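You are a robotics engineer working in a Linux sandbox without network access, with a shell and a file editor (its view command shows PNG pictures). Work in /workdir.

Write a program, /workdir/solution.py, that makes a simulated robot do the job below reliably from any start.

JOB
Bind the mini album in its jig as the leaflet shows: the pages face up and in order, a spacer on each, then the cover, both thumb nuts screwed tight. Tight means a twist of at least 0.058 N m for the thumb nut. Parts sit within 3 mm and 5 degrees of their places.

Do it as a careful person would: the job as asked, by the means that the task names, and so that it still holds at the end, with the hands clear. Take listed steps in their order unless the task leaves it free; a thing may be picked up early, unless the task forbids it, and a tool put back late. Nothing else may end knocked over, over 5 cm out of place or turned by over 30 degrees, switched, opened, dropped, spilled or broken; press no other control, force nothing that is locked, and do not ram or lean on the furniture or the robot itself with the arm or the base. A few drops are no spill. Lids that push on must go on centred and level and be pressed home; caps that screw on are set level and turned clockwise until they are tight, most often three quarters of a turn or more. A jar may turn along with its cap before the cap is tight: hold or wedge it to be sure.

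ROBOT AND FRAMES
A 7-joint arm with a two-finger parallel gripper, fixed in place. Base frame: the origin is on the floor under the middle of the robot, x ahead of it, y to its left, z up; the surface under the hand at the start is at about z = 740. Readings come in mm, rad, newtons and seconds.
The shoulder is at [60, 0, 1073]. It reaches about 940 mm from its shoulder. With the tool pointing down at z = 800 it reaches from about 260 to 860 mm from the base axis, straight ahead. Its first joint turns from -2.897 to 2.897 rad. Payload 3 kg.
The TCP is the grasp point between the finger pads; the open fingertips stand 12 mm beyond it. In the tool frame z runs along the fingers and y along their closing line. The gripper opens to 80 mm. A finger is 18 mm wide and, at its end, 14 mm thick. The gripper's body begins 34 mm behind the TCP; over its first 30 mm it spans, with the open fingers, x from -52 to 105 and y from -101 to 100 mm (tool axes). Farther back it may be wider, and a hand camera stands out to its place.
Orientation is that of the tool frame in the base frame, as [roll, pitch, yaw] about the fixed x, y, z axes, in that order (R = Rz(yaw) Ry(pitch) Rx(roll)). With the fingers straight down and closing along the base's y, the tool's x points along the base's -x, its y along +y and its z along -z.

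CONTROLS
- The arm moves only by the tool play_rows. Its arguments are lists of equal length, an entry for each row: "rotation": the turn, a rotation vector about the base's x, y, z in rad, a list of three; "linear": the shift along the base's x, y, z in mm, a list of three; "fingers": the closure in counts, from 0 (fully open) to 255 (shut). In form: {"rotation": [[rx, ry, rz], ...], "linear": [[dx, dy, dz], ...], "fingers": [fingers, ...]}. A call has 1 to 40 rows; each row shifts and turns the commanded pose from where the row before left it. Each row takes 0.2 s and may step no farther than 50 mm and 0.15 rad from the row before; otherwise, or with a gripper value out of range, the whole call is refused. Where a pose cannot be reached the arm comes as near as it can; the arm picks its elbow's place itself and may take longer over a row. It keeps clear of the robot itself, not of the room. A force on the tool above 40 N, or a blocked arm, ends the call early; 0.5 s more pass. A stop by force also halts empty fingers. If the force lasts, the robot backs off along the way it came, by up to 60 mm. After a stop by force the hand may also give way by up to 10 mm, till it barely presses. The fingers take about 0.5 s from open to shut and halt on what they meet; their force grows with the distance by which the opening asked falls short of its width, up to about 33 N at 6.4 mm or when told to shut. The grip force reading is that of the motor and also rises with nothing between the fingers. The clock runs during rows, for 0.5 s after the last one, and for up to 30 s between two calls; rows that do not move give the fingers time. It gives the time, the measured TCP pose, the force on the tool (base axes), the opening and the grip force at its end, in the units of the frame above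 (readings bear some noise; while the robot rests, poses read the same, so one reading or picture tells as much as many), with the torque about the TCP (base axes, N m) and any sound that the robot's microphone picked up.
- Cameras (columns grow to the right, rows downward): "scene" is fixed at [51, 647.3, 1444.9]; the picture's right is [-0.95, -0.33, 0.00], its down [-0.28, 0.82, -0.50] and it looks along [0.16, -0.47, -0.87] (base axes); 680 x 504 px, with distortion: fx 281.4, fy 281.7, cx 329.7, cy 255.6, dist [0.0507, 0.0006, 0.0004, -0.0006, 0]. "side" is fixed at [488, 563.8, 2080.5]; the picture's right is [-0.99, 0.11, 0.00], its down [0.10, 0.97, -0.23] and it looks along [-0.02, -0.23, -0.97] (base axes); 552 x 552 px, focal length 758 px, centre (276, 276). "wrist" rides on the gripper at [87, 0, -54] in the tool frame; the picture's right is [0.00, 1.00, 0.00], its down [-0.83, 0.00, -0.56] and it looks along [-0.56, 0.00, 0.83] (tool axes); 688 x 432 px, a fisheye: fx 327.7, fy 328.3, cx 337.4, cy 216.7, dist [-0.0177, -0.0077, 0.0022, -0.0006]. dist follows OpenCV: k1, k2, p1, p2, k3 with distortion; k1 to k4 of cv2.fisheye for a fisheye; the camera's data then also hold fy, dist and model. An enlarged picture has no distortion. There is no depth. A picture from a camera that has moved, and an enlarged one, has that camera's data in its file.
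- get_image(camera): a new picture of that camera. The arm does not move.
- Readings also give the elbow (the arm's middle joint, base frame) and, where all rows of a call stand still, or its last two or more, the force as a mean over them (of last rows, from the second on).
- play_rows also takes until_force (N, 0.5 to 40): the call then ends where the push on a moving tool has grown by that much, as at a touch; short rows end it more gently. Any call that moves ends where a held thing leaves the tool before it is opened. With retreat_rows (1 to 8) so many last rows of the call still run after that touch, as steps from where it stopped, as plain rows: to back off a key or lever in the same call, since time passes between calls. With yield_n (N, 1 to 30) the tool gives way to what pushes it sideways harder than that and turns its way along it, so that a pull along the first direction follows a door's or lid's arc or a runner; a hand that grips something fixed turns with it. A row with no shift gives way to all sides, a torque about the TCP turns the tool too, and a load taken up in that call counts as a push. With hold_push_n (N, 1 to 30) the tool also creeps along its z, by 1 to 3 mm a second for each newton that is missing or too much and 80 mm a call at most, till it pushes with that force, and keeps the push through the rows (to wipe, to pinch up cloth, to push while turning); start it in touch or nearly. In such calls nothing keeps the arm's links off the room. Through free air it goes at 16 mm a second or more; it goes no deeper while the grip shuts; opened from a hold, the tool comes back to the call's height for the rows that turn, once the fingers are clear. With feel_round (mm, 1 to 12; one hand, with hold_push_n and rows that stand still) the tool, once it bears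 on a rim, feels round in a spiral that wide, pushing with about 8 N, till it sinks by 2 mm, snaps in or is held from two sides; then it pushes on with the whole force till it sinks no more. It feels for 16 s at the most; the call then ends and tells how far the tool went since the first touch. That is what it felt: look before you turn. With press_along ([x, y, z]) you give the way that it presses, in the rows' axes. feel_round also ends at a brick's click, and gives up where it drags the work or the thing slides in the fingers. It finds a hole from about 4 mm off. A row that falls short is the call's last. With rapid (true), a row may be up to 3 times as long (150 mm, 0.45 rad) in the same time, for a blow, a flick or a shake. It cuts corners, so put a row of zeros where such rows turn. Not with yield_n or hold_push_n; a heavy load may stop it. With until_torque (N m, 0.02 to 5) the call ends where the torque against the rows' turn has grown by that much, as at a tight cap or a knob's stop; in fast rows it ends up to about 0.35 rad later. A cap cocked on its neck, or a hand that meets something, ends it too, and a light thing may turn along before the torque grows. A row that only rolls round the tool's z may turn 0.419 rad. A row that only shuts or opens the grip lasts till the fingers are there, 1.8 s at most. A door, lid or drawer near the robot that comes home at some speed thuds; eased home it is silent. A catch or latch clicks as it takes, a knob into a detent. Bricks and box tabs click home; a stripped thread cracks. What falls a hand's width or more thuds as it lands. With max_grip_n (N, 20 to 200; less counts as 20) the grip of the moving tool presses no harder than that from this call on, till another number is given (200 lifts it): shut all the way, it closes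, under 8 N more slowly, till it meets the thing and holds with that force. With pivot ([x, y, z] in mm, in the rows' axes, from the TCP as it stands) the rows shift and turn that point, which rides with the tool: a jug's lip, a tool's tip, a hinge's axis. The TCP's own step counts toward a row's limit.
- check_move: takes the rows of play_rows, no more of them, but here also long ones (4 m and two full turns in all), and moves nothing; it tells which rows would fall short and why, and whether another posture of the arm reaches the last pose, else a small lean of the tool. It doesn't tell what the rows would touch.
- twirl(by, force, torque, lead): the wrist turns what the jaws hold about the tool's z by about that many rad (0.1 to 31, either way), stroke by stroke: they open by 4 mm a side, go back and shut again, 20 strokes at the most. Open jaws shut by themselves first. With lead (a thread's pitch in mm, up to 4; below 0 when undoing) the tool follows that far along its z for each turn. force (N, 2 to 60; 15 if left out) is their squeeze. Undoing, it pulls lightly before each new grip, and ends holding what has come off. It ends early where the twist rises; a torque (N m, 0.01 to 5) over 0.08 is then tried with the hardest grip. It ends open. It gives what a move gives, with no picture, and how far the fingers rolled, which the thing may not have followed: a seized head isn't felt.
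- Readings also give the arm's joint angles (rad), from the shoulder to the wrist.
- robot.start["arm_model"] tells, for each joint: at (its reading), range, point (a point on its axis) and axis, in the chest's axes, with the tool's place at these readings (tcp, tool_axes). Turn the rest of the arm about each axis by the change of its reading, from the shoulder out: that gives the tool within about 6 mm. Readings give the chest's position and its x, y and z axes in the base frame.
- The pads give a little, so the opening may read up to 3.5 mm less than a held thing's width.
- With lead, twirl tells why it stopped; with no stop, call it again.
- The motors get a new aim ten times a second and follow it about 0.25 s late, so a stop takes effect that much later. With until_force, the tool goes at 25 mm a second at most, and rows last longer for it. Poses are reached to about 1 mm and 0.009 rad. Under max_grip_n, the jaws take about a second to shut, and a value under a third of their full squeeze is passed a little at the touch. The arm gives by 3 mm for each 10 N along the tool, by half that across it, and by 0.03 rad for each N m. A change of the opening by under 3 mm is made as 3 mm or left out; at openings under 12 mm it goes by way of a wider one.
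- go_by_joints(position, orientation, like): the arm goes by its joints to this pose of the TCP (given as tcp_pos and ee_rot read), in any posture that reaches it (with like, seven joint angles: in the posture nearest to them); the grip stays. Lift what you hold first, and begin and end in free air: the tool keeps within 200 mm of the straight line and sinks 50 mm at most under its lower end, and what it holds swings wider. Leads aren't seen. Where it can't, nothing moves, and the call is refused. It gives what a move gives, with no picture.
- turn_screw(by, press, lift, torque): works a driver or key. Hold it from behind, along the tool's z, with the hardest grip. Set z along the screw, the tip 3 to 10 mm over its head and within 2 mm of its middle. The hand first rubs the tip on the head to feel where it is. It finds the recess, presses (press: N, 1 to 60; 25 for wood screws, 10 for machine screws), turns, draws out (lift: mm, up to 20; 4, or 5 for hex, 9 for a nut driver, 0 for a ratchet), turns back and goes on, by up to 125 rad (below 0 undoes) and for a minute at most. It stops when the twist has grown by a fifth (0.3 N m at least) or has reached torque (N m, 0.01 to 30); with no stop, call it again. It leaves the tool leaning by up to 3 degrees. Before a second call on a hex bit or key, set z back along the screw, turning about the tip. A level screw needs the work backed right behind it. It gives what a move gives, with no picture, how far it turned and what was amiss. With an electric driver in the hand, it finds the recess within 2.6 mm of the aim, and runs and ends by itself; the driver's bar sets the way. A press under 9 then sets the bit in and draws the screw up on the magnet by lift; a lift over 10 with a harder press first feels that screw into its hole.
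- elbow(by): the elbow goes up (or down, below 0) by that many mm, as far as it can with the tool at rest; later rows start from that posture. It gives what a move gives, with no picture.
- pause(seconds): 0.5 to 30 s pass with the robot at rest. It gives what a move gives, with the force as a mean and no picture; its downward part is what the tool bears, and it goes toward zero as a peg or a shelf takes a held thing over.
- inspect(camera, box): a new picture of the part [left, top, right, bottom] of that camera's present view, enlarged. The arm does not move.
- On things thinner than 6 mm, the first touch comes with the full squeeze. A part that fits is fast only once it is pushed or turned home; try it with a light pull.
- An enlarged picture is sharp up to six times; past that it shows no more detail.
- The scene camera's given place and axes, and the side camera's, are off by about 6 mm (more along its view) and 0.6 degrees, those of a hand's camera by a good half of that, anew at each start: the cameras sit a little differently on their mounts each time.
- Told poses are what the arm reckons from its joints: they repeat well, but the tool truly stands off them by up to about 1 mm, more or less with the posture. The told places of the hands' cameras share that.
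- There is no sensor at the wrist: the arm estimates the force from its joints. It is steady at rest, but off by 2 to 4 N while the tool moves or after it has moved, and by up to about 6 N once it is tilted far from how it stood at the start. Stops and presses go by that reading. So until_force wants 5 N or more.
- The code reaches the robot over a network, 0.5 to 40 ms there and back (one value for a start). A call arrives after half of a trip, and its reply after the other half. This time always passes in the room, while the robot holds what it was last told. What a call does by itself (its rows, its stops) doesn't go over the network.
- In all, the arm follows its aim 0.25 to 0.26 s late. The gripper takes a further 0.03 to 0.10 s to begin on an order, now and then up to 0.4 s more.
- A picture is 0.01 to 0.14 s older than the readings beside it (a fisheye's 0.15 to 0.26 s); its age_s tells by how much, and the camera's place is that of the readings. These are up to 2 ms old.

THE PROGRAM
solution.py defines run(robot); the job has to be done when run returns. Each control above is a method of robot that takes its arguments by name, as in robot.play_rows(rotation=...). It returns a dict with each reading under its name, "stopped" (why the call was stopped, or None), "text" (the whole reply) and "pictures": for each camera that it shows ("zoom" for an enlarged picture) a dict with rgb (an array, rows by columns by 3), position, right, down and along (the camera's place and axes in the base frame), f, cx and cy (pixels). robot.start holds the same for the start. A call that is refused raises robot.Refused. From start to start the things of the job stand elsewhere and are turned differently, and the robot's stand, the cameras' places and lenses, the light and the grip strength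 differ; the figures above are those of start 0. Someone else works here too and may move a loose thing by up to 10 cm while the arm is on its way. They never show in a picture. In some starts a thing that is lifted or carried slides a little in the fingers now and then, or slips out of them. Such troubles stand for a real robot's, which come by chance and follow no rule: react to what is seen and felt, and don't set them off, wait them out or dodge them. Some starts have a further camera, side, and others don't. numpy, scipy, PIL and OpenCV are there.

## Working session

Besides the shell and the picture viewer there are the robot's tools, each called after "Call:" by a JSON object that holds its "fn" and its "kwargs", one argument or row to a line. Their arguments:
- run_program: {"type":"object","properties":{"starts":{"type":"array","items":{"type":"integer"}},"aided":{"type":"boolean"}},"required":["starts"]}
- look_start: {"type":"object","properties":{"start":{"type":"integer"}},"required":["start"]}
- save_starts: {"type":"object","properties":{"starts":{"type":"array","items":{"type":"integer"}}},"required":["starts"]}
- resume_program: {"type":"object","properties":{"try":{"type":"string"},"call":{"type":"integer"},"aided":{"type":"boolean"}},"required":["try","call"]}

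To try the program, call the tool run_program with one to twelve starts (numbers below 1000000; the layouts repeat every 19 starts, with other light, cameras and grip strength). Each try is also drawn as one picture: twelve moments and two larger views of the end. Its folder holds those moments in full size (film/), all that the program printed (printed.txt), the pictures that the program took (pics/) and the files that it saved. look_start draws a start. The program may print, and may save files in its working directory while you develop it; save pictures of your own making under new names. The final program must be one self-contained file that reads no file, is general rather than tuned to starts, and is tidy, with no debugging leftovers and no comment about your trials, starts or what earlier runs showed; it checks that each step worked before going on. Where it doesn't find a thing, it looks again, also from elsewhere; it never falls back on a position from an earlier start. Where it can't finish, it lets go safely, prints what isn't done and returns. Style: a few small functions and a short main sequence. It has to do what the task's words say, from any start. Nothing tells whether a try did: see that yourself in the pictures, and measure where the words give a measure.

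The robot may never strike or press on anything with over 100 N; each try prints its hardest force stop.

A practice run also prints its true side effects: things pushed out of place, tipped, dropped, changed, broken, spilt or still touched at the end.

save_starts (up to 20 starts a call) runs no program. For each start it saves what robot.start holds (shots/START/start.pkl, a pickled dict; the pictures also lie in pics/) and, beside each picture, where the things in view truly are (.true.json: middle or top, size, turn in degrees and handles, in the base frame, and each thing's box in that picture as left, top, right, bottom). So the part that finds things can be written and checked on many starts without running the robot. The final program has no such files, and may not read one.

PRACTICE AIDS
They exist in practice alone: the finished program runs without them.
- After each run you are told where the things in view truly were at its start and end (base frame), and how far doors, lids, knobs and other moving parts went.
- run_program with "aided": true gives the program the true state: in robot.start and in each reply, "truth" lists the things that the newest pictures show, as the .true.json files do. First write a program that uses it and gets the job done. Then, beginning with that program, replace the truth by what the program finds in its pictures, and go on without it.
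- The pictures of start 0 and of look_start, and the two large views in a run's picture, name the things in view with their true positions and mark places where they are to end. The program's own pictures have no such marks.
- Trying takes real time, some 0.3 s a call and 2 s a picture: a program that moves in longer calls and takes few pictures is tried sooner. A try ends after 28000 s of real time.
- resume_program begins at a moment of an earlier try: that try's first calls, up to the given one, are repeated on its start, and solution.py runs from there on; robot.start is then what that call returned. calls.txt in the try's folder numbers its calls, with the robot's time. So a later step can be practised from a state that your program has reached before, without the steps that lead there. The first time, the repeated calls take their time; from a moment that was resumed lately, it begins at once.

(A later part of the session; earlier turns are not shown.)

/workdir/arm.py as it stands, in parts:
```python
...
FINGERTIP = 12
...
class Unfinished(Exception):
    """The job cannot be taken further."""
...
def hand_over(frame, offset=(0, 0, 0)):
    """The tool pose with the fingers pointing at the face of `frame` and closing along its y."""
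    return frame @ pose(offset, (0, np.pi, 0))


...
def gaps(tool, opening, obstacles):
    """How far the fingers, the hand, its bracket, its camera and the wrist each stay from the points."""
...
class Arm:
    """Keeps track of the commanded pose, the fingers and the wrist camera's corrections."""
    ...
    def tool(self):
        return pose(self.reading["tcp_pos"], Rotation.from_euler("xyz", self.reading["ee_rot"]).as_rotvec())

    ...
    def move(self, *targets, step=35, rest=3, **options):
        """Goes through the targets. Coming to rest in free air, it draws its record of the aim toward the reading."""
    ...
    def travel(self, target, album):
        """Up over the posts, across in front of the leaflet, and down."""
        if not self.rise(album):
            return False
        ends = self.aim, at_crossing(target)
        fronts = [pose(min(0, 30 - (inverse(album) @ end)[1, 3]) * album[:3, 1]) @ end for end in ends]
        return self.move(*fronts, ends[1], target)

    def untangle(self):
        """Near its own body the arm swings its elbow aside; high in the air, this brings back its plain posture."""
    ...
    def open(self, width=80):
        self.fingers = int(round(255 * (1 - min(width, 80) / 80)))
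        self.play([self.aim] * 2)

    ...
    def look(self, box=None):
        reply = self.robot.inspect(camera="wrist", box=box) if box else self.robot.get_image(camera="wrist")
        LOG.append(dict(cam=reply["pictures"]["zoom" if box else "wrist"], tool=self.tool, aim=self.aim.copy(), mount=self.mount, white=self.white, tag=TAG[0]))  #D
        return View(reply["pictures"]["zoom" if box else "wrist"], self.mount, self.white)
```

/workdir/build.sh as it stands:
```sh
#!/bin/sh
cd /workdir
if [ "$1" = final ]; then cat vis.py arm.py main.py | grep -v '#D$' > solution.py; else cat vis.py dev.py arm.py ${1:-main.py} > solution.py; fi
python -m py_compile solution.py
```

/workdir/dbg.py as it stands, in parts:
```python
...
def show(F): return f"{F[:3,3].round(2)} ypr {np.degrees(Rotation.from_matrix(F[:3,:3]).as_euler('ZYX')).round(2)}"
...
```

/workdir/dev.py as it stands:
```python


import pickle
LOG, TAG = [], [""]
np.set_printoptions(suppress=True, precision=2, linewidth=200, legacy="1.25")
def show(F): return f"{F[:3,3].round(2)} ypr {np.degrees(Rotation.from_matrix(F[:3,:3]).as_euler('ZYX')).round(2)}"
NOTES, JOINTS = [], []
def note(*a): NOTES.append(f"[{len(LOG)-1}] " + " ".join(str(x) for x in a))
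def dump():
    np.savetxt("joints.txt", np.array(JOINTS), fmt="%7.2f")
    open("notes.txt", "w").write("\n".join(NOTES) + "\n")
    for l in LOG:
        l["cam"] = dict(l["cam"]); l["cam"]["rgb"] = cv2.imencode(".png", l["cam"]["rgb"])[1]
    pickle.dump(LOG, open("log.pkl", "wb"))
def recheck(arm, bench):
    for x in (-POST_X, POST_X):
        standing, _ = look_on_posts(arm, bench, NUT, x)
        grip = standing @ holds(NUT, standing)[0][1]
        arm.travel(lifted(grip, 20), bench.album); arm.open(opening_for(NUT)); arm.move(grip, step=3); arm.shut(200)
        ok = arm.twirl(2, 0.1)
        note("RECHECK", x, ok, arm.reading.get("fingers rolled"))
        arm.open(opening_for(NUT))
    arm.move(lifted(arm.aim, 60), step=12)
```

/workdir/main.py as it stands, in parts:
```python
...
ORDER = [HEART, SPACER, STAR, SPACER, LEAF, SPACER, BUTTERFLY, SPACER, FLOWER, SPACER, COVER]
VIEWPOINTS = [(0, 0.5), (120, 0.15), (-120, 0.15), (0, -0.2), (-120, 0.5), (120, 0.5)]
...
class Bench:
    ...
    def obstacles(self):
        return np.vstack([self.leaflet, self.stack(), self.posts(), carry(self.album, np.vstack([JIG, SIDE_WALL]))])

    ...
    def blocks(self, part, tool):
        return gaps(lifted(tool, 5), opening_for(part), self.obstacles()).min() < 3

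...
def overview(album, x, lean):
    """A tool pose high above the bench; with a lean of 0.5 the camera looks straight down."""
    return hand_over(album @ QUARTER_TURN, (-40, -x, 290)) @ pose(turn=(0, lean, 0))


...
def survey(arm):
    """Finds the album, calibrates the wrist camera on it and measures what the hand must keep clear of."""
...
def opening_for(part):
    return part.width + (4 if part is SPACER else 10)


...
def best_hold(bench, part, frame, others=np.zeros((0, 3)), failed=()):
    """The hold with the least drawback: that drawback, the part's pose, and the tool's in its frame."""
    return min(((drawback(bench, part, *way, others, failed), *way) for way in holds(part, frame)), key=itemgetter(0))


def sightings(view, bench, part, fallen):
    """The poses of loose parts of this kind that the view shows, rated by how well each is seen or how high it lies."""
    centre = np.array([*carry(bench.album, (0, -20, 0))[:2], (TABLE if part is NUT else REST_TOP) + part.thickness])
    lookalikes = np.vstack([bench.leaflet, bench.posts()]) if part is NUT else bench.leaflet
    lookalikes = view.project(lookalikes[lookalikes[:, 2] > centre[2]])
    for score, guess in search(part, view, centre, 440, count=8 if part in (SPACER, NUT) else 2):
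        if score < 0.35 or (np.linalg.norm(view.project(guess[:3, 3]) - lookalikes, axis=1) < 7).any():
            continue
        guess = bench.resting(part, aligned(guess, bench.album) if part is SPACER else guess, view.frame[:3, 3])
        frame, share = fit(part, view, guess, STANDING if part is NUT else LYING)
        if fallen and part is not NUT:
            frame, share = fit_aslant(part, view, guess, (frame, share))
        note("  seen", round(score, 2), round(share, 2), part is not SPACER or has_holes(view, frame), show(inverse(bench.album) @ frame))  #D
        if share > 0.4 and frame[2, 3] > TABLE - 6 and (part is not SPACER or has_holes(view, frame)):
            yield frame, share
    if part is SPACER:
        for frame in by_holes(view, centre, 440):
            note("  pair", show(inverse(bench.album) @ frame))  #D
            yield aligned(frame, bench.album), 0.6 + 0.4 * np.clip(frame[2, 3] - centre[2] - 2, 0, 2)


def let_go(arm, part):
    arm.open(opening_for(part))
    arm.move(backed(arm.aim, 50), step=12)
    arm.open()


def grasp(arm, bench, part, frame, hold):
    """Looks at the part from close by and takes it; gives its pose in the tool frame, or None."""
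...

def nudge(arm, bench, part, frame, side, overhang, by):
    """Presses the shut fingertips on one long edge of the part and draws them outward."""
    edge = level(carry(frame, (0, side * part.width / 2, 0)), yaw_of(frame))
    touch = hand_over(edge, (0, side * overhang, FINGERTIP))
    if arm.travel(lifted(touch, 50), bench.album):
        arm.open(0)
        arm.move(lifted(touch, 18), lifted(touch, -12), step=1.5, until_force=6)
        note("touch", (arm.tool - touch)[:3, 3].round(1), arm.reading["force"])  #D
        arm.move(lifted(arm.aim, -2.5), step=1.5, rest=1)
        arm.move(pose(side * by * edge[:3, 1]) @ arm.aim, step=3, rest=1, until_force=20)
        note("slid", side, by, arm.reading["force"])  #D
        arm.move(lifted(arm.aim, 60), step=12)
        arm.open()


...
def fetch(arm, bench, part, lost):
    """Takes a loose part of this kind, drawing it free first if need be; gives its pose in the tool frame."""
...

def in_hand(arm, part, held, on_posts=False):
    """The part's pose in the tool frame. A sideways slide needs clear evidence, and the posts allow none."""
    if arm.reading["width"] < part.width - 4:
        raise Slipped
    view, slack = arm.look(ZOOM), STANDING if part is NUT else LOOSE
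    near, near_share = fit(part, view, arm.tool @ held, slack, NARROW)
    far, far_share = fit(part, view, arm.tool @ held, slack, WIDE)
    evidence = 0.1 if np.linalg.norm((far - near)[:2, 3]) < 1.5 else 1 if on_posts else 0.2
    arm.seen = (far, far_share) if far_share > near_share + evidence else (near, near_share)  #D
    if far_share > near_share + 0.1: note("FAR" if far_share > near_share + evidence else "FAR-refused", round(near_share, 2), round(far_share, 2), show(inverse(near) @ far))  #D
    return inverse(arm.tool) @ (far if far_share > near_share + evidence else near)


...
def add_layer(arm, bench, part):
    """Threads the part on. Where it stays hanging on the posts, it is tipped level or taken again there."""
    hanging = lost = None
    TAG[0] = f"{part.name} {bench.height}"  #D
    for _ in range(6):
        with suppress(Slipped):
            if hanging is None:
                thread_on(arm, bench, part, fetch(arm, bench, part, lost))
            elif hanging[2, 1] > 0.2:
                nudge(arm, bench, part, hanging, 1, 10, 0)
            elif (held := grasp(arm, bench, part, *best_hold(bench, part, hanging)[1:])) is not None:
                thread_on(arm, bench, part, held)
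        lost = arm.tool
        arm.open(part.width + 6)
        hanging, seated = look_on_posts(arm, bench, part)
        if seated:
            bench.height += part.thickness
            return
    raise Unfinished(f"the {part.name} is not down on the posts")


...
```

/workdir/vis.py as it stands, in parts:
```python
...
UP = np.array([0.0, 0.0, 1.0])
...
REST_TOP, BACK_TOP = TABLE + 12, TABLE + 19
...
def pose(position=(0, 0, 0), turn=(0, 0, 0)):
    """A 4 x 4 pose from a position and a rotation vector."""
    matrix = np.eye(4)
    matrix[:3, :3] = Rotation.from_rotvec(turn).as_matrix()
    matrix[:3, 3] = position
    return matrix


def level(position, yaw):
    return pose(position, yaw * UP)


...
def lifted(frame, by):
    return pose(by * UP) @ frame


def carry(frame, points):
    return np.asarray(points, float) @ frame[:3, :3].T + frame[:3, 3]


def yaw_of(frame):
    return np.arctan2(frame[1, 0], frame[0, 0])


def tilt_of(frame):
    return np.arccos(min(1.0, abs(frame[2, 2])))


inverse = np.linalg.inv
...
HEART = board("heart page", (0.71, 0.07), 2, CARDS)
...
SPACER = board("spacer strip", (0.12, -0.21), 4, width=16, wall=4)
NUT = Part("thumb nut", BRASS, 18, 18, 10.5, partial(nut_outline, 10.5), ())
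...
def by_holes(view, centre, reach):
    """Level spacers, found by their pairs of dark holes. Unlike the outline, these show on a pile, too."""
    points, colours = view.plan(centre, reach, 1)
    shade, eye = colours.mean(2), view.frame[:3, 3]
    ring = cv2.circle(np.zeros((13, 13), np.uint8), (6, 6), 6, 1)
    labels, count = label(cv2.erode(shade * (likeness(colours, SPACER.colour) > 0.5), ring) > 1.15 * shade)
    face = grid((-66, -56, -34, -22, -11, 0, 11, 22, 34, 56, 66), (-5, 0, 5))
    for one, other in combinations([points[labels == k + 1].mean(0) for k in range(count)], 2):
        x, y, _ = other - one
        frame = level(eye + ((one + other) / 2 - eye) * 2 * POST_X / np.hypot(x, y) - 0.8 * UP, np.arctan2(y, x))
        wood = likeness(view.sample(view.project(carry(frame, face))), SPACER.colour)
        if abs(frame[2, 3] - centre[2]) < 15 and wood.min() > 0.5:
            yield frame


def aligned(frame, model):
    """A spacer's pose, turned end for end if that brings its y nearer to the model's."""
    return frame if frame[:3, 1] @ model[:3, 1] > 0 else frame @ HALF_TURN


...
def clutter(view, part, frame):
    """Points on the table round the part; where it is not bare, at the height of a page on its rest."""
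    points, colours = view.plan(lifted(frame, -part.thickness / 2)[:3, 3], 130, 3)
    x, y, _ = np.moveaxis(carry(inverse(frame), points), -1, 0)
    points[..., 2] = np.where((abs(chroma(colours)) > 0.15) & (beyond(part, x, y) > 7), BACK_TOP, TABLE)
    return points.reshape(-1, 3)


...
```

```bash
cd /workdir && sed -i 's| / np.hypot(x, y) - 0.8 \* UP, np.arctan2| / np.hypot(x, y), np.arctan2|' vis.py && sed -i 's|frame\[2, 3\] - centre\[2\] - 2, 0, 2)|frame[2, 3] - centre[2] - 2.5, 0, 2)|' main.py && cat > pile.py <<'EOF'


# practice only: lays one spacer on another and the first page beside the posts, then threads all layers
import random
def run(robot):
    arm = Arm(robot)
    rng = random.Random(int(sum(robot.start["pictures"]["wrist"]["position"]) * 1000) + 1)
    try:
        bench = survey(arm)
        arm.travel(overview(bench.album, *VIEWPOINTS[0]), bench.album)
        places = [aligned(p, bench.album) for p in by_holes(arm.look(), np.array([*bench.album[:2, 3], 756]), 440)]
        axis = places[0][:3, 1].copy(); places = sorted(places, key=lambda p: p[:3, 3] @ axis)
        for p in places: p[2, 3] = 756
        with suppress(Slipped):
            held = grasp(arm, bench, SPACER, *best_hold(bench, SPACER, places[0])[1:])
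            d = (rng.uniform(-15, 15), rng.uniform(-9, 9), 14); yaw = rng.choice([-1, 1]) * rng.choice([0.02, 0.05, 0.09, 0.15, 0.3])
            b = rng.choice([1, 2, 3])
            target = places[b] @ pose(d, yaw * UP)
            note("PILE", b, np.round(d, 1), yaw, "top", show(inverse(bench.album) @ lifted(target, -10)))
            arm.travel(target @ inverse(held), bench.album)
        let_go(arm, SPACER)
        with suppress(Slipped):
            held = fetch(arm, bench, HEART, None)
            d = (rng.uniform(-7, 7), rng.uniform(-16, -12), 16)
            note("BESIDE", np.round(d, 1))
            arm.travel(bench.album @ pose(d) @ inverse(held), bench.album)
        let_go(arm, HEART)
        pickle.dump((bench.album, bench.leaflet), open("bench.pkl", "wb"))
        for part in ORDER[:-1]:
            add_layer(arm, bench, part)
        note("DONE", arm.reading["clock"])
    except (Unfinished, robot.Refused) as trouble:
        print(trouble)
    finally:
        dump()
EOF
cat > psum.py <<'EOF'
import sys,glob,re
for d in sorted(glob.glob(f'runs/{sys.argv[1]}_*'),key=lambda d:int(d.split('start')[1])):
    N=open(d+'/notes.txt').read().splitlines()
    print('==',d,N[-1][-14:], 'levels',sum(' level ' in l for l in N))
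    hold=''
    for l in N:
        l=re.sub(r'\s+',' ',l); w=l.split()
        if w[1]=='hold': hold=re.sub(r'ypr \[ ?(\S+)[^\]]*\] lean \S+',r'yaw \1',l)[:70]
        if any(k in l for k in ('PILE','BESIDE','limit')): print('  ',l[:120])
        if any(k in l for k in ('FAILED','BY HOLES','slid')): print('  ',hold,'->',l[:40])
EOF
cat main.py pile.py > main_pile.py && ./build.sh main_pile.py && echo ok
```

```text
ok
```

Call:
{"fn": "run_program", "kwargs": {
  "starts": [3,9,10,11,19,20,22,24]
}}

```text
start 3: the program ran to its end; ended at 590 s after 317 calls; force stops 0; side effects: none; picture: runs/044_start3/film.png
truly, at the start (base frame, mm): heart page middle [-13.0, 483.0, 755.0], turned 13.0 degrees; spacer strip middle [180.0, 317.0, 754.0], turned -17.0 degrees; star page middle [411.0, 399.0, 755.0], turned -12.0 degrees; spacer strip middle [190.0, 350.0, 754.0], turned -17.0 degrees; leaf page middle [4.0, 395.0, 755.0], turned 10.0 degrees; spacer strip middle [200.0, 382.0, 754.0], turned -17.0 degrees; butterfly page middle [439.0, 577.0, 755.0], turned -6.0 degrees; spacer strip middle [210.0, 415.0, 754.0], turned -17.0 degrees; flower page middle [-30.0, 572.0, 755.0], turned 9.0 degrees; spacer strip middle [219.0, 448.0, 754.0], turned -17.0 degrees; album cover middle [425.0, 488.0, 753.0], turned -8.0 degrees; thumb nut middle [106.0, 447.0, 746.0], turned 7.0 degrees; thumb nut middle [230.0, 586.0, 746.0], turned -69.0 degrees; spacer rest middle [200.0, 382.0, 746.0], turned -17.0 degrees; album back middle [213.0, 528.0, 778.0], turned 0.0 degrees; page rest middle [-13.0, 483.0, 746.0], turned 11.0 degrees
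truly, at the end (base frame, mm): heart page middle [213.0, 529.0, 762.0], turned 0.0 degrees; spacer strip middle [214.0, 549.0, 763.0], turned 0.0 degrees; star page middle [214.0, 528.0, 768.0], turned 0.0 degrees; spacer strip middle [214.0, 549.0, 780.0], turned 0.0 degrees; leaf page middle [214.0, 528.0, 773.0], turned 0.0 degrees; spacer strip middle [214.0, 549.0, 774.0], turned 0.0 degrees; butterfly page middle [213.0, 529.0, 779.0], turned 0.0 degrees; spacer strip middle [213.0, 549.0, 769.0], turned 0.0 degrees; flower page middle [213.0, 528.0, 785.0], turned 0.0 degrees; spacer strip middle [213.0, 550.0, 786.0], turned 0.0 degrees; album cover middle [425.0, 488.0, 753.0], turned -8.0 degrees; thumb nut middle [106.0, 447.0, 746.0], turned 7.0 degrees; thumb nut middle [230.0, 586.0, 746.0], turned -69.0 degrees; album back middle [214.0, 528.0, 778.0], turned 0.0 degrees; spacer rest middle [200.0, 382.0, 746.0], turned -17.0 degrees; leaflet middle [179.0, 758.0, 873.0], turned 4.0 degrees

start 9: the program ran to its end; ended at 520 s after 291 calls; force stops 0; side effects: none; picture: runs/044_start9/film.png
truly, at the start (base frame, mm): heart page middle [355.0, -269.0, 755.0], turned -121.0 degrees; spacer strip middle [127.0, -330.0, 754.0], turned -145.0 degrees; star page middle [-30.0, -481.0, 755.0], turned -141.0 degrees; spacer strip middle [146.0, -358.0, 754.0], turned -145.0 degrees; leaf page middle [279.0, -220.0, 755.0], turned -124.0 degrees; spacer strip middle [166.0, -386.0, 754.0], turned -145.0 degrees; butterfly page middle [92.0, -614.0, 755.0], turned -135.0 degrees; spacer strip middle [185.0, -414.0, 754.0], turned -145.0 degrees; flower page middle [430.0, -317.0, 755.0], turned -125.0 degrees; spacer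 strip middle [204.0, -442.0, 754.0], turned -145.0 degrees; album cover middle [31.0, -548.0, 753.0], turned -137.0 degrees; thumb nut middle [277.0, -560.0, 746.0], turned -158.0 degrees; thumb nut middle [229.0, -668.0, 746.0], turned 22.0 degrees; page rest middle [355.0, -269.0, 746.0], turned -123.0 degrees; album back middle [258.0, -489.0, 778.0], turned -135.0 degrees; spacer rest middle [166.0, -386.0, 746.0], turned -145.0 degrees
truly, at the end (base frame, mm): heart page middle [259.0, -488.0, 762.0], turned -135.0 degrees; spacer strip middle [273.0, -502.0, 763.0], turned -135.0 degrees; star page middle [258.0, -487.0, 768.0], turned -135.0 degrees; spacer strip middle [273.0, -503.0, 780.0], turned -135.0 degrees; leaf page middle [258.0, -487.0, 773.0], turned -135.0 degrees; spacer strip middle [273.0, -502.0, 774.0], turned -135.0 degrees; butterfly page middle [258.0, -488.0, 779.0], turned -135.0 degrees; spacer strip middle [273.0, -502.0, 769.0], turned -135.0 degrees; flower page middle [258.0, -487.0, 785.0], turned -135.0 degrees; spacer strip middle [273.0, -502.0, 786.0], turned -135.0 degrees; album cover middle [31.0, -548.0, 753.0], turned -137.0 degrees; thumb nut middle [277.0, -560.0, 746.0], turned -158.0 degrees; thumb nut middle [229.0, -668.0, 746.0], turned 22.0 degrees; album back middle [258.0, -488.0, 778.0], turned -135.0 degrees; spacer rest middle [166.0, -387.0, 746.0], turned -145.0 degrees; page rest middle [31.0, -548.0, 746.0], turned -138.0 degrees

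start 10: the program ran to its end; ended at 695 s after 364 calls; force stops 0; side effects: none; picture: runs/044_start10/film.png
truly, at the start (base frame, mm): heart page middle [444.0, 59.0, 755.0], turned -93.0 degrees; spacer strip middle [298.0, -128.0, 754.0], turned -93.0 degrees; star page middle [369.0, -379.0, 755.0], turned -90.0 degrees; spacer strip middle [332.0, -130.0, 754.0], turned -93.0 degrees; leaf page middle [354.0, 67.0, 755.0], turned -96.0 degrees; spacer strip middle [366.0, -132.0, 754.0], turned -93.0 degrees; butterfly page middle [548.0, -371.0, 755.0], turned -84.0 degrees; spacer strip middle [400.0, -134.0, 754.0], turned -93.0 degrees; flower page middle [533.0, 51.0, 755.0], turned -97.0 degrees; spacer strip middle [434.0, -136.0, 754.0], turned -93.0 degrees; album cover middle [458.0, -375.0, 753.0], turned -86.0 degrees; thumb nut middle [680.0, 111.0, 746.0], turned -61.0 degrees; thumb nut middle [620.0, -68.0, 746.0], turned 85.0 degrees; page rest middle [444.0, 59.0, 746.0], turned -95.0 degrees; album back middle [528.0, -163.0, 778.0], turned -90.0 degrees; spacer rest middle [366.0, -132.0, 746.0], turned -93.0 degrees
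truly, at the end (base frame, mm): heart page middle [528.0, -163.0, 762.0], turned -90.0 degrees; spacer strip middle [378.0, -139.0, 760.0], turned -92.0 degrees; star page middle [528.0, -164.0, 768.0], turned -90.0 degrees; spacer strip middle [548.0, -164.0, 769.0], turned -90.0 degrees; leaf page middle [527.0, -164.0, 773.0], turned -90.0 degrees; spacer strip middle [548.0, -164.0, 780.0], turned -90.0 degrees; butterfly page middle [527.0, -164.0, 779.0], turned -90.0 degrees; spacer strip middle [548.0, -164.0, 774.0], turned -90.0 degrees; flower page middle [527.0, -163.0, 785.0], turned -90.0 degrees; spacer strip middle [548.0, -164.0, 763.0], turned -90.0 degrees; album cover middle [458.0, -375.0, 753.0], turned -86.0 degrees; thumb nut middle [680.0, 111.0, 746.0], turned -61.0 degrees; thumb nut middle [620.0, -68.0, 746.0], turned 85.0 degrees; album back middle [528.0, -163.0, 778.0], turned -90.0 degrees; page rest middle [458.0, -375.0, 746.0], turned -87.0 degrees; spacer rest middle [365.0, -133.0, 746.0], turned -93.0 degrees
no spacer strip could be found and taken

start 11: the program ran to its end; ended at 546 s after 307 calls; force stops 0; side effects: none; picture: runs/044_start11/film.png
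truly, at the start (base frame, mm): heart page middle [408.0, 21.0, 755.0], turned -81.0 degrees; spacer strip middle [313.0, -175.0, 754.0], turned -82.0 degrees; star page middle [321.0, -450.0, 755.0], turned -87.0 degrees; spacer strip middle [347.0, -170.0, 754.0], turned -82.0 degrees; leaf page middle [319.0, 10.0, 755.0], turned -84.0 degrees; spacer strip middle [381.0, -166.0, 754.0], turned -82.0 degrees; butterfly page middle [499.0, -430.0, 755.0], turned -81.0 degrees; spacer strip middle [414.0, -161.0, 754.0], turned -82.0 degrees; flower page middle [497.0, 32.0, 755.0], turned -85.0 degrees; spacer strip middle [448.0, -157.0, 754.0], turned -82.0 degrees; album cover middle [410.0, -440.0, 753.0], turned -83.0 degrees; thumb nut middle [617.0, -265.0, 746.0], turned 136.0 degrees; thumb nut middle [461.0, -276.0, 746.0], turned -70.0 degrees; page rest middle [408.0, 21.0, 746.0], turned -83.0 degrees
truly, at the end (base frame, mm): heart page middle [528.0, -213.0, 762.0], turned -90.0 degrees; spacer strip middle [548.0, -213.0, 763.0], turned -90.0 degrees; star page middle [528.0, -213.0, 768.0], turned -90.0 degrees; spacer strip middle [549.0, -213.0, 786.0], turned -90.0 degrees; leaf page middle [527.0, -213.0, 773.0], turned -90.0 degrees; spacer strip middle [548.0, -213.0, 780.0], turned -90.0 degrees; butterfly page middle [528.0, -213.0, 779.0], turned -90.0 degrees; spacer strip middle [548.0, -213.0, 769.0], turned -90.0 degrees; flower page middle [528.0, -213.0, 785.0], turned -90.0 degrees; spacer strip middle [548.0, -213.0, 774.0], turned -90.0 degrees; album cover middle [410.0, -440.0, 753.0], turned -83.0 degrees; thumb nut middle [617.0, -265.0, 746.0], turned 136.0 degrees; thumb nut middle [461.0, -276.0, 746.0], turned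 -70.0 degrees; album back middle [528.0, -213.0, 778.0], turned -90.0 degrees; spacer rest middle [381.0, -166.0, 746.0], turned -82.0 degrees; leaflet middle [790.0, -258.0, 873.0], turned -102.0 degrees

start 19: the program ran to its end; ended at 527 s after 299 calls; force stops 0; side effects: none; picture: runs/044_start19/film.png
truly, at the start (base frame, mm): heart page middle [331.0, 414.0, 755.0], turned -29.0 degrees; spacer strip middle [408.0, 176.0, 754.0], turned -37.0 degrees; star page middle [570.0, 105.0, 755.0], turned -64.0 degrees; spacer strip middle [428.0, 204.0, 754.0], turned -37.0 degrees; leaf page middle [285.0, 337.0, 755.0], turned -32.0 degrees; spacer strip middle [449.0, 231.0, 754.0], turned -37.0 degrees; butterfly page middle [726.0, 193.0, 755.0], turned -58.0 degrees; spacer strip middle [469.0, 258.0, 754.0], turned -37.0 degrees; flower page middle [377.0, 491.0, 755.0], turned -33.0 degrees; spacer strip middle [489.0, 285.0, 754.0], turned -37.0 degrees; album cover middle [648.0, 149.0, 753.0], turned -60.0 degrees; thumb nut middle [436.0, 554.0, 746.0], turned 18.0 degrees; thumb nut middle [597.0, 430.0, 746.0], turned 108.0 degrees; page rest middle [331.0, 414.0, 746.0], turned -31.0 degrees
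truly, at the end (base frame, mm): heart page middle [559.0, 328.0, 762.0], turned -45.0 degrees; spacer strip middle [574.0, 343.0, 774.0], turned -45.0 degrees; star page middle [559.0, 328.0, 768.0], turned -45.0 degrees; spacer strip middle [574.0, 342.0, 780.0], turned -45.0 degrees; leaf page middle [559.0, 328.0, 773.0], turned -45.0 degrees; spacer strip middle [574.0, 343.0, 786.0], turned -45.0 degrees; butterfly page middle [559.0, 328.0, 779.0], turned -45.0 degrees; spacer strip middle [574.0, 343.0, 763.0], turned -45.0 degrees; flower page middle [559.0, 328.0, 785.0], turned -45.0 degrees; spacer strip middle [574.0, 343.0, 769.0], turned -45.0 degrees; album cover middle [648.0, 149.0, 753.0], turned -60.0 degrees; thumb nut middle [436.0, 554.0, 746.0], turned 18.0 degrees; thumb nut middle [597.0, 430.0, 746.0], turned 108.0 degrees; album back middle [559.0, 328.0, 778.0], turned -45.0 degrees; spacer rest middle [449.0, 231.0, 746.0], turned -37.0 degrees; page rest middle [648.0, 149.0, 746.0], turned -61.0 degrees

start 20: the program ran to its end; ended at 666 s after 316 calls; force stops 0; side effects: none; picture: runs/044_start20/film.png
truly, at the start (base frame, mm): heart page middle [358.0, 368.0, 755.0], turned -47.0 degrees; spacer strip middle [434.0, 168.0, 754.0], turned -43.0 degrees; star page middle [607.0, 46.0, 755.0], turned -50.0 degrees; spacer strip middle [457.0, 193.0, 754.0], turned -43.0 degrees; leaf page middle [290.0, 309.0, 755.0], turned -50.0 degrees; spacer strip middle [480.0, 218.0, 754.0], turned -43.0 degrees; butterfly page middle [739.0, 168.0, 755.0], turned -44.0 degrees; spacer strip middle [504.0, 243.0, 754.0], turned -43.0 degrees; flower page middle [425.0, 428.0, 755.0], turned -51.0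 degrees; spacer strip middle [527.0, 268.0, 754.0], turned -43.0 degrees; album cover middle [673.0, 107.0, 753.0], turned -46.0 degrees; thumb nut middle [482.0, 518.0, 746.0], turned -86.0 degrees; thumb nut middle [589.0, 406.0, 746.0], turned -87.0 degrees; page rest middle [358.0, 368.0, 746.0], turned -49.0 degrees; spacer rest middle [480.0, 218.0, 746.0], turned -43.0 degrees; album back middle [595.0, 293.0, 778.0], turned -45.0 degrees
truly, at the end (base frame, mm): heart page middle [594.0, 294.0, 762.0], turned -45.0 degrees; spacer strip middle [609.0, 308.0, 763.0], turned -45.0 degrees; star page middle [594.0, 293.0, 768.0], turned -45.0 degrees; spacer strip middle [609.0, 308.0, 769.0], turned -45.0 degrees; leaf page middle [594.0, 293.0, 774.0], turned -45.0 degrees; spacer strip middle [483.0, 219.0, 754.0], turned -43.0 degrees; butterfly page middle [739.0, 168.0, 755.0], turned -44.0 degrees; spacer strip middle [493.0, 233.0, 754.0], turned -43.0 degrees; flower page middle [425.0, 428.0, 755.0], turned -51.0 degrees; spacer strip middle [511.0, 250.0, 754.0], turned -43.0 degrees; album cover middle [673.0, 107.0, 753.0], turned -46.0 degrees; thumb nut middle [482.0, 518.0, 746.0], turned -86.0 degrees; thumb nut middle [589.0, 406.0, 746.0], turned -87.0 degrees; spacer rest middle [481.0, 218.0, 746.0], turned -43.0 degrees; album back middle [594.0, 293.0, 778.0], turned -45.0 degrees; page rest middle [358.0, 368.0, 746.0], turned -49.0 degrees
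no spacer strip could be found and taken

start 22: the program ran to its end; ended at 525 s after 285 calls; force stops 0; side effects: none; picture: runs/044_start22/film.png
truly, at the start (base frame, mm): heart page middle [-13.0, 483.0, 755.0], turned 13.0 degrees; spacer strip middle [180.0, 317.0, 754.0], turned -17.0 degrees; star page middle [411.0, 399.0, 755.0], turned -12.0 degrees; spacer strip middle [190.0, 350.0, 754.0], turned -17.0 degrees; leaf page middle [4.0, 395.0, 755.0], turned 10.0 degrees; spacer strip middle [200.0, 382.0, 754.0], turned -17.0 degrees; butterfly page middle [439.0, 577.0, 755.0], turned -6.0 degrees; spacer strip middle [210.0, 415.0, 754.0], turned -17.0 degrees; flower page middle [-30.0, 572.0, 755.0], turned 9.0 degrees; spacer strip middle [219.0, 448.0, 754.0], turned -17.0 degrees; album cover middle [425.0, 488.0, 753.0], turned -8.0 degrees; thumb nut middle [106.0, 447.0, 746.0], turned 7.0 degrees; thumb nut middle [230.0, 586.0, 746.0], turned -69.0 degrees; page rest middle [-13.0, 483.0, 746.0], turned 11.0 degrees; moon hanger middle [-480.0, 669.0, 780.0], turned 0.0 degrees; notched rail middle [-480.0, 597.0, 762.0], turned 0.0 degrees
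truly, at the end (base frame, mm): heart page middle [213.0, 527.0, 762.0], turned 0.0 degrees; spacer strip middle [212.0, 548.0, 763.0], turned 0.0 degrees; star page middle [212.0, 527.0, 768.0], turned 0.0 degrees; spacer strip middle [213.0, 548.0, 786.0], turned 0.0 degrees; leaf page middle [213.0, 527.0, 773.0], turned 0.0 degrees; spacer strip middle [213.0, 548.0, 780.0], turned 0.0 degrees; butterfly page middle [213.0, 527.0, 779.0], turned 0.0 degrees; spacer strip middle [212.0, 548.0, 769.0], turned 0.0 degrees; flower page middle [213.0, 527.0, 785.0], turned 0.0 degrees; spacer strip middle [212.0, 548.0, 774.0], turned 0.0 degrees; album cover middle [425.0, 488.0, 753.0], turned -8.0 degrees; thumb nut middle [106.0, 447.0, 746.0], turned 7.0 degrees; thumb nut middle [230.0, 586.0, 746.0], turned -69.0 degrees; album back middle [213.0, 527.0, 778.0], turned 0.0 degrees; spacer rest middle [200.0, 382.0, 746.0], turned -17.0 degrees; leaflet middle [179.0, 758.0, 873.0], turned 4.0 degrees

start 24: the program ran to its end; ended at 512 s after 292 calls; force stops 0; side effects: none; picture: runs/044_start24/film.png
truly, at the start (base frame, mm): heart page middle [218.0, 456.0, 755.0], turned -44.0 degrees; spacer strip middle [319.0, 201.0, 754.0], turned -32.0 degrees; star page middle [496.0, 78.0, 755.0], turned -43.0 degrees; spacer strip middle [337.0, 230.0, 754.0], turned -32.0 degrees; leaf page middle [154.0, 393.0, 755.0], turned -47.0 degrees; spacer strip middle [355.0, 259.0, 754.0], turned -32.0 degrees; butterfly page middle [612.0, 216.0, 755.0], turned -37.0 degrees; spacer strip middle [373.0, 287.0, 754.0], turned -32.0 degrees; flower page middle [283.0, 519.0, 755.0], turned -48.0 degrees; spacer strip middle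 [392.0, 316.0, 754.0], turned -32.0 degrees; album cover middle [554.0, 147.0, 753.0], turned -39.0 degrees; thumb nut middle [455.0, 451.0, 746.0], turned -90.0 degrees; thumb nut middle [540.0, 373.0, 746.0], turned -166.0 degrees; page rest middle [554.0, 147.0, 746.0], turned -40.0 degrees; spacer rest middle [355.0, 259.0, 746.0], turned -32.0 degrees; album back middle [453.0, 364.0, 778.0], turned -45.0 degrees
truly, at the end (base frame, mm): heart page middle [453.0, 365.0, 762.0], turned -45.0 degrees; spacer strip middle [468.0, 379.0, 763.0], turned -45.0 degrees; star page middle [453.0, 364.0, 768.0], turned -45.0 degrees; spacer strip middle [468.0, 379.0, 786.0], turned -45.0 degrees; leaf page middle [453.0, 364.0, 773.0], turned -45.0 degrees; spacer strip middle [468.0, 379.0, 774.0], turned -45.0 degrees; butterfly page middle [453.0, 365.0, 779.0], turned -45.0 degrees; spacer strip middle [468.0, 379.0, 769.0], turned -45.0 degrees; flower page middle [453.0, 364.0, 785.0], turned -45.0 degrees; spacer strip middle [468.0, 379.0, 780.0], turned -45.0 degrees; album cover middle [554.0, 147.0, 753.0], turned -39.0 degrees; thumb nut middle [455.0, 451.0, 746.0], turned -90.0 degrees; thumb nut middle [540.0, 373.0, 746.0], turned -166.0 degrees; album back middle [453.0, 364.0, 778.0], turned -45.0 degrees; spacer rest middle [355.0, 259.0, 746.0], turned -32.0 degrees; leaflet middle [585.0, 586.0, 873.0], turned -34.0 degrees
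```

```bash
cd /workdir && python psum.py 044
```

```text
== runs/044_start3 90] DONE 590.1 levels 44
   [10] PILE 3 [-12.7 -1.9 14. ] 0.02 top [ -15.72 -111.46 0.72] ypr [-15.52 0.02 0.03]
   [12] BESIDE [ -2.2 -14.7 16. ]
   [20] hold -7.1 [ -15.55 -111.83 1.04] yaw -15.29 0.0 1.0 [33. 33.5 55. -> [21] BY HOLES
   [83] hold -12.77 [ 5.25 -80.08 -2.98] yaw -16.74 0.0 1.0 [ 7.1 -2.4 29 -> [83] slid -1.0 25 [-0.4, 2.9, 5.1]
== runs/044_start9 85] DONE 519.8 levels 43
   [10] PILE 2 [-9.4 1.9 14. ] 0.09 top [ -14.66 -134.45 1.22] ypr [-5.3 0.04 0.06]
   [12] BESIDE [ 1.9 -13.4 16. ]
   [21] hold -7.31 [ -13.27 -134.98 2.5 ] yaw -5.28 0.0 1.0 [59.4 42.1 67 -> [22] BY HOLES
== runs/044_start10 4 18.51  1.73] levels 37
   [10] PILE 2 [ 4.6 8.6 14. ] 0.05 top [ -25.11 -153.96 1. ] ypr [-0.56 0.02 0.06]
   [12] BESIDE [ 1.7 -14.1 16. ]
   [49] hold -3.49 [ -29.37 -128.67 -4.26] yaw -3.4 0.0 1.0 [55.2 23.3 63 -> [50] GRASP FAILED 20.2
   [51] hold -3.56 [ -24.06 -151.03 0.32] yaw -2.56 0.0 1.0 [ 77.8 27.9 8 -> [52] BY HOLES
   [51] hold -3.56 [ -24.06 -151.03 0.32] yaw -2.56 0.0 1.0 [ 77.8 27.9 8 -> [52] GRASP FAILED 6.7
   [53] hold -3.75 [ -29.07 -129.38 -3.14] yaw -3.44 -14.0 1.0 [55.3 24.5 -> [54] GRASP FAILED 19.8
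   [56] hold -3.69 [ -28.92 -129.19 -1.53] yaw -3.53 0.0 -1.0 [55.6 26.1  -> [56] slid 1.0 25 [-3.9, -2.3, 10.0]
   [71] hold -4.15 [ -30.18 -160.17 -3.79] yaw -2.18 0.0 1.0 [ 87.6 27.6  -> [72] GRASP FAILED 19.8
   [73] hold -3.94 [ -29.95 -159.82 -1.55] yaw -2.32 0.0 -1.0 [ 87.1 27.1 -> [74] GRASP FAILED 19.8
   [75] hold -3.21 [ -30.07 -160.23 -3.55] yaw -2.16 -14.0 1.0 [ 87.7 27. -> [75] slid -1.0 25 [3.1, 0.3, 6.7]
== runs/044_start11 90] DONE 546.3 levels 48
   [10] PILE 1 [-1.4 -9. 14. ] -0.09 top [ -42.12 -189.97 1.07] ypr [2.33 0.04 0.03]
   [12] BESIDE [ 0.6 -15.7 16. ]
   [20] hold -5.95 [ -41.84 -188.61 4.94] yaw 2.67 0.0 1.0 [113.2 50.5 12 -> [21] BY HOLES
== runs/044_start19 89] DONE 527.1 levels 43
   [10] PILE 1 [-1.9 -5.2 14. ] -0.05 top [ -4.43 -186.95 0.75] ypr [ 5.14 -0.03 0.05]
   [12] BESIDE [ 4.3 -14.7 16. ]
== runs/044_start20 SP FAILED 19.8 levels 21
   [10] PILE 3 [ 2.5 -4.7 14. ] -0.3 top [ -25.15 -105.21 1.49] ypr [-15.12 0.02 0. ]
   [12] BESIDE [ 0.8 -13.5 16. ]
   [20] hold -6.92 [ -28.39 -101.23 1.04] yaw 2.11 0.0 1.0 [30. 13.5 55.5 -> [21] GRASP FAILED 20.2
   [37] hold -5.06 [ -29.35 -103.48 -2.91] yaw 1.79 0.0 1.0 [32.2 15.7 53 -> [38] GRASP FAILED 20.0
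   [39] hold -4.89 [ -30.21 -102.99 -4.6 ] yaw 2. 0.0 -1.0 [31.7 15.2 51. -> [40] GRASP FAILED 19.7
   [55] hold -5.08 [ -28.47 -102.76 -4.5 ] yaw 2. 0.0 1.0 [31.4 15. 52. 4 -> [56] GRASP FAILED 19.8
   [57] hold -4.95 [ -29.48 -102.21 -4.45] yaw 1.62 0.0 -1.0 [31.2 14.4 5 -> [58] GRASP FAILED 19.7
   [59] hold -4.75 [ -26.38 -130.86 -2.39] yaw 1.75 0.0 1.0 [59. 25.1 65. -> [60] GRASP FAILED 19.8
   [61] hold -0.7 [-29.03 -65.47 -4.09] yaw 1.87 0.0 1.0 [-4.5 -3.6 34.4  -> [61] slid -1.0 25 [0.7, 1.5, 4.7]
   [62] hold -4.11 [-28.64 -90.41 -1.41] yaw 1.9 0.0 1.0 [19.6 2.7 42.3 4 -> [63] GRASP FAILED 19.7
   [64] hold -3.44 [-29.33 -90.01 -4.99] yaw 1.85 21.0 -1.0 [18.6 5.3 43. -> [65] GRASP FAILED 20.0
   [66] hold -2.55 [-28.35 -89.93 -1.96] yaw 1.92 0.0 -1.0 [19.1 2.2 43.7 -> [66] slid 1.0 25 [-1.6, -2.4, 5.7]
   [67] hold -3.07 [ -27.86 -115.25 -1.29] yaw 1.9 0.0 1.0 [43.6 26.2 55. -> [68] GRASP FAILED 19.5
   [69] hold -2.31 [ -28.35 -115.14 -2.71] yaw 1.61 0.0 -1.0 [43.8 24.8 5 -> [70] GRASP FAILED 19.7
   [71] hold -0.57 [-28.76 -65.08 -3.3 ] yaw 2.11 21.0 -1.0 [-5.6 5.8 35. -> [71] slid -1.0 25 [-0.1, 1.5, 6.9]
   [72] hold -3.56 [-27.93 -90.51 -1.89] yaw 2.1 -14.0 1.0 [20. 2.8 42.7  -> [73] GRASP FAILED 21.0
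   [74] hold -2.64 [ -25.48 -130.71 -0.87] yaw 1.29 0.0 -1.0 [59.2 26.6 6 -> [75] GRASP FAILED 19.8
== runs/044_start22 82] DONE 525.1 levels 40
   [10] PILE 3 [-1. -8.9 14. ] -0.15 top [ -6.95 -121.58 0.95] ypr [-25.4 -0.02 0.1 ]
   [12] BESIDE [ -1.7 -12.2 16. ]
   [20] hold -5.8 [ -6.57 -122.15 0.94] yaw -25.24 0.0 1.0 [39.1 39.7 57. -> [21] BY HOLES
== runs/044_start24 85] DONE 512.5 levels 43
   [10] PILE 2 [12.8 -5.8 14. ] 0.09 top [ 19.74 -146.8 0.71] ypr [17.96 0.05 0.12]
   [12] BESIDE [ -1.7 -12.2 16. ]
```

```bash
cd /workdir && python - <<'EOF'
s=open('main.py').read()
a=s.index('def nudge('); b=s.index('def in_hand(')
s=s[:a]+'''def nudge(arm, bench, part, frame, overhang, by):
    """Presses the shut fingertips on a long edge of the part and draws them outward, `by` mm along its y."""
    side = np.copysign(1, by)
    edge = level(carry(frame, (0, side * part.width / 2, 0)), yaw_of(frame))
    touch = hand_over(edge, (0, side * overhang, FINGERTIP))
    if arm.travel(lifted(touch, 50), bench.album):
        arm.open(0)
        arm.move(lifted(touch, 18), lifted(touch, -12), step=1.5, until_force=6)
        note("touch", (arm.tool - touch)[:3, 3].round(1), arm.reading["force"])  #D
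        arm.move(lifted(arm.aim, -2.5), step=1.5, rest=1)
        arm.move(pose(by * edge[:3, 1]) @ arm.aim, step=3, rest=1, until_force=20)
        note("slid", round(by, 1), arm.reading["force"])  #D
        arm.move(lifted(arm.aim, 60), step=12)
        arm.open()


def way_out(part, frame, points):
    """How far along its y a part is best drawn: downhill, or toward the middle of the room between the points."""
    if abs(frame[2, 1]) > 0.1:
        return -np.copysign(25, frame[2, 1])
    x, y, z = carry(inverse(frame), points).T
    beside = y[(abs(x) < 12) & (z > -part.thickness)]
    low, high = beside[beside < 0].max(initial=-100), beside[beside >= 0].min(initial=100)
    least = 4 if high - low > part.width + 28 else 25
    return np.copysign(np.clip(abs(low + high) / 2, least, 25), low + high)


def priority(bench, part, place, lost, failed):
    """A part near where one was `lost` comes first. Spacers are taken from the jig's end of their row, so that
    none is carried over the others, and after a failure from the far end, where there is room to draw them."""
    found_again = 0 if lost is None else max(0, 10 - np.linalg.norm((place - lost)[:2, 3]) / 15)
    outward = min(6, np.linalg.norm((place - bench.album)[:2, 3]) / 40)
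    return found_again + (part is SPACER) * (outward if failed else 6 - outward)


def fetch(arm, bench, part, lost):
    """Takes a loose part of this kind, drawing it free first if need be; gives its pose in the tool frame."""
    failed = []
    for count, viewpoint in enumerate(2 * VIEWPOINTS):
        arm.travel(overview(bench.album, *viewpoint), bench.album)
        arm.untangle()
        view, options = arm.look(), []
        for place, rating in sightings(view, bench, part, fallen=lost is not None or count > 1):
            cost, frame, hold = best_hold(bench, part, place, clutter(view, part, place), failed)
            options.append((cost - 4 * rating - priority(bench, part, place, lost, failed), frame, hold))
        cost, frame, hold = min(options, key=itemgetter(0), default=(np.inf, None, None))
        if cost > 12:
            continue
        note("hold", round(cost, 2), show(inverse(bench.album) @ frame), "lean", round(tilt_of(hold), 2), hold[0, 3], hold[1, 1], gaps(frame @ hold, opening_for(part), bench.obstacles()).round(1))  #D
        tries = sum((abs(carry(inverse(frame), tool[:3, 3])[:2]) < (40, 12)).all() for tool in failed)
        by_jig = part is SPACER and frame[2, 3] < BACK_TOP + 2 and bench.blocks(part, frame @ hold)
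        if by_jig or part is not NUT and tries % 3 == 2:
            around = bench.obstacles() if by_jig else clutter(view, part, frame)
            nudge(arm, bench, part, frame, -4, way_out(part, frame, around))
        elif (held := grasp(arm, bench, part, frame, hold)) is not None:
            return held
        failed.append(frame @ hold)
    raise Unfinished(f"no {part.name} could be found and taken")


'''+s[b:]
s=s.replace("nudge(arm, bench, part, hanging, 1, 10, 0)","nudge(arm, bench, part, hanging, 10, 0)")
open('main.py','w').write(s)
EOF
cat main.py pile.py > main_pile.py && ./build.sh main_pile.py && echo ok
```

```text
ok
```

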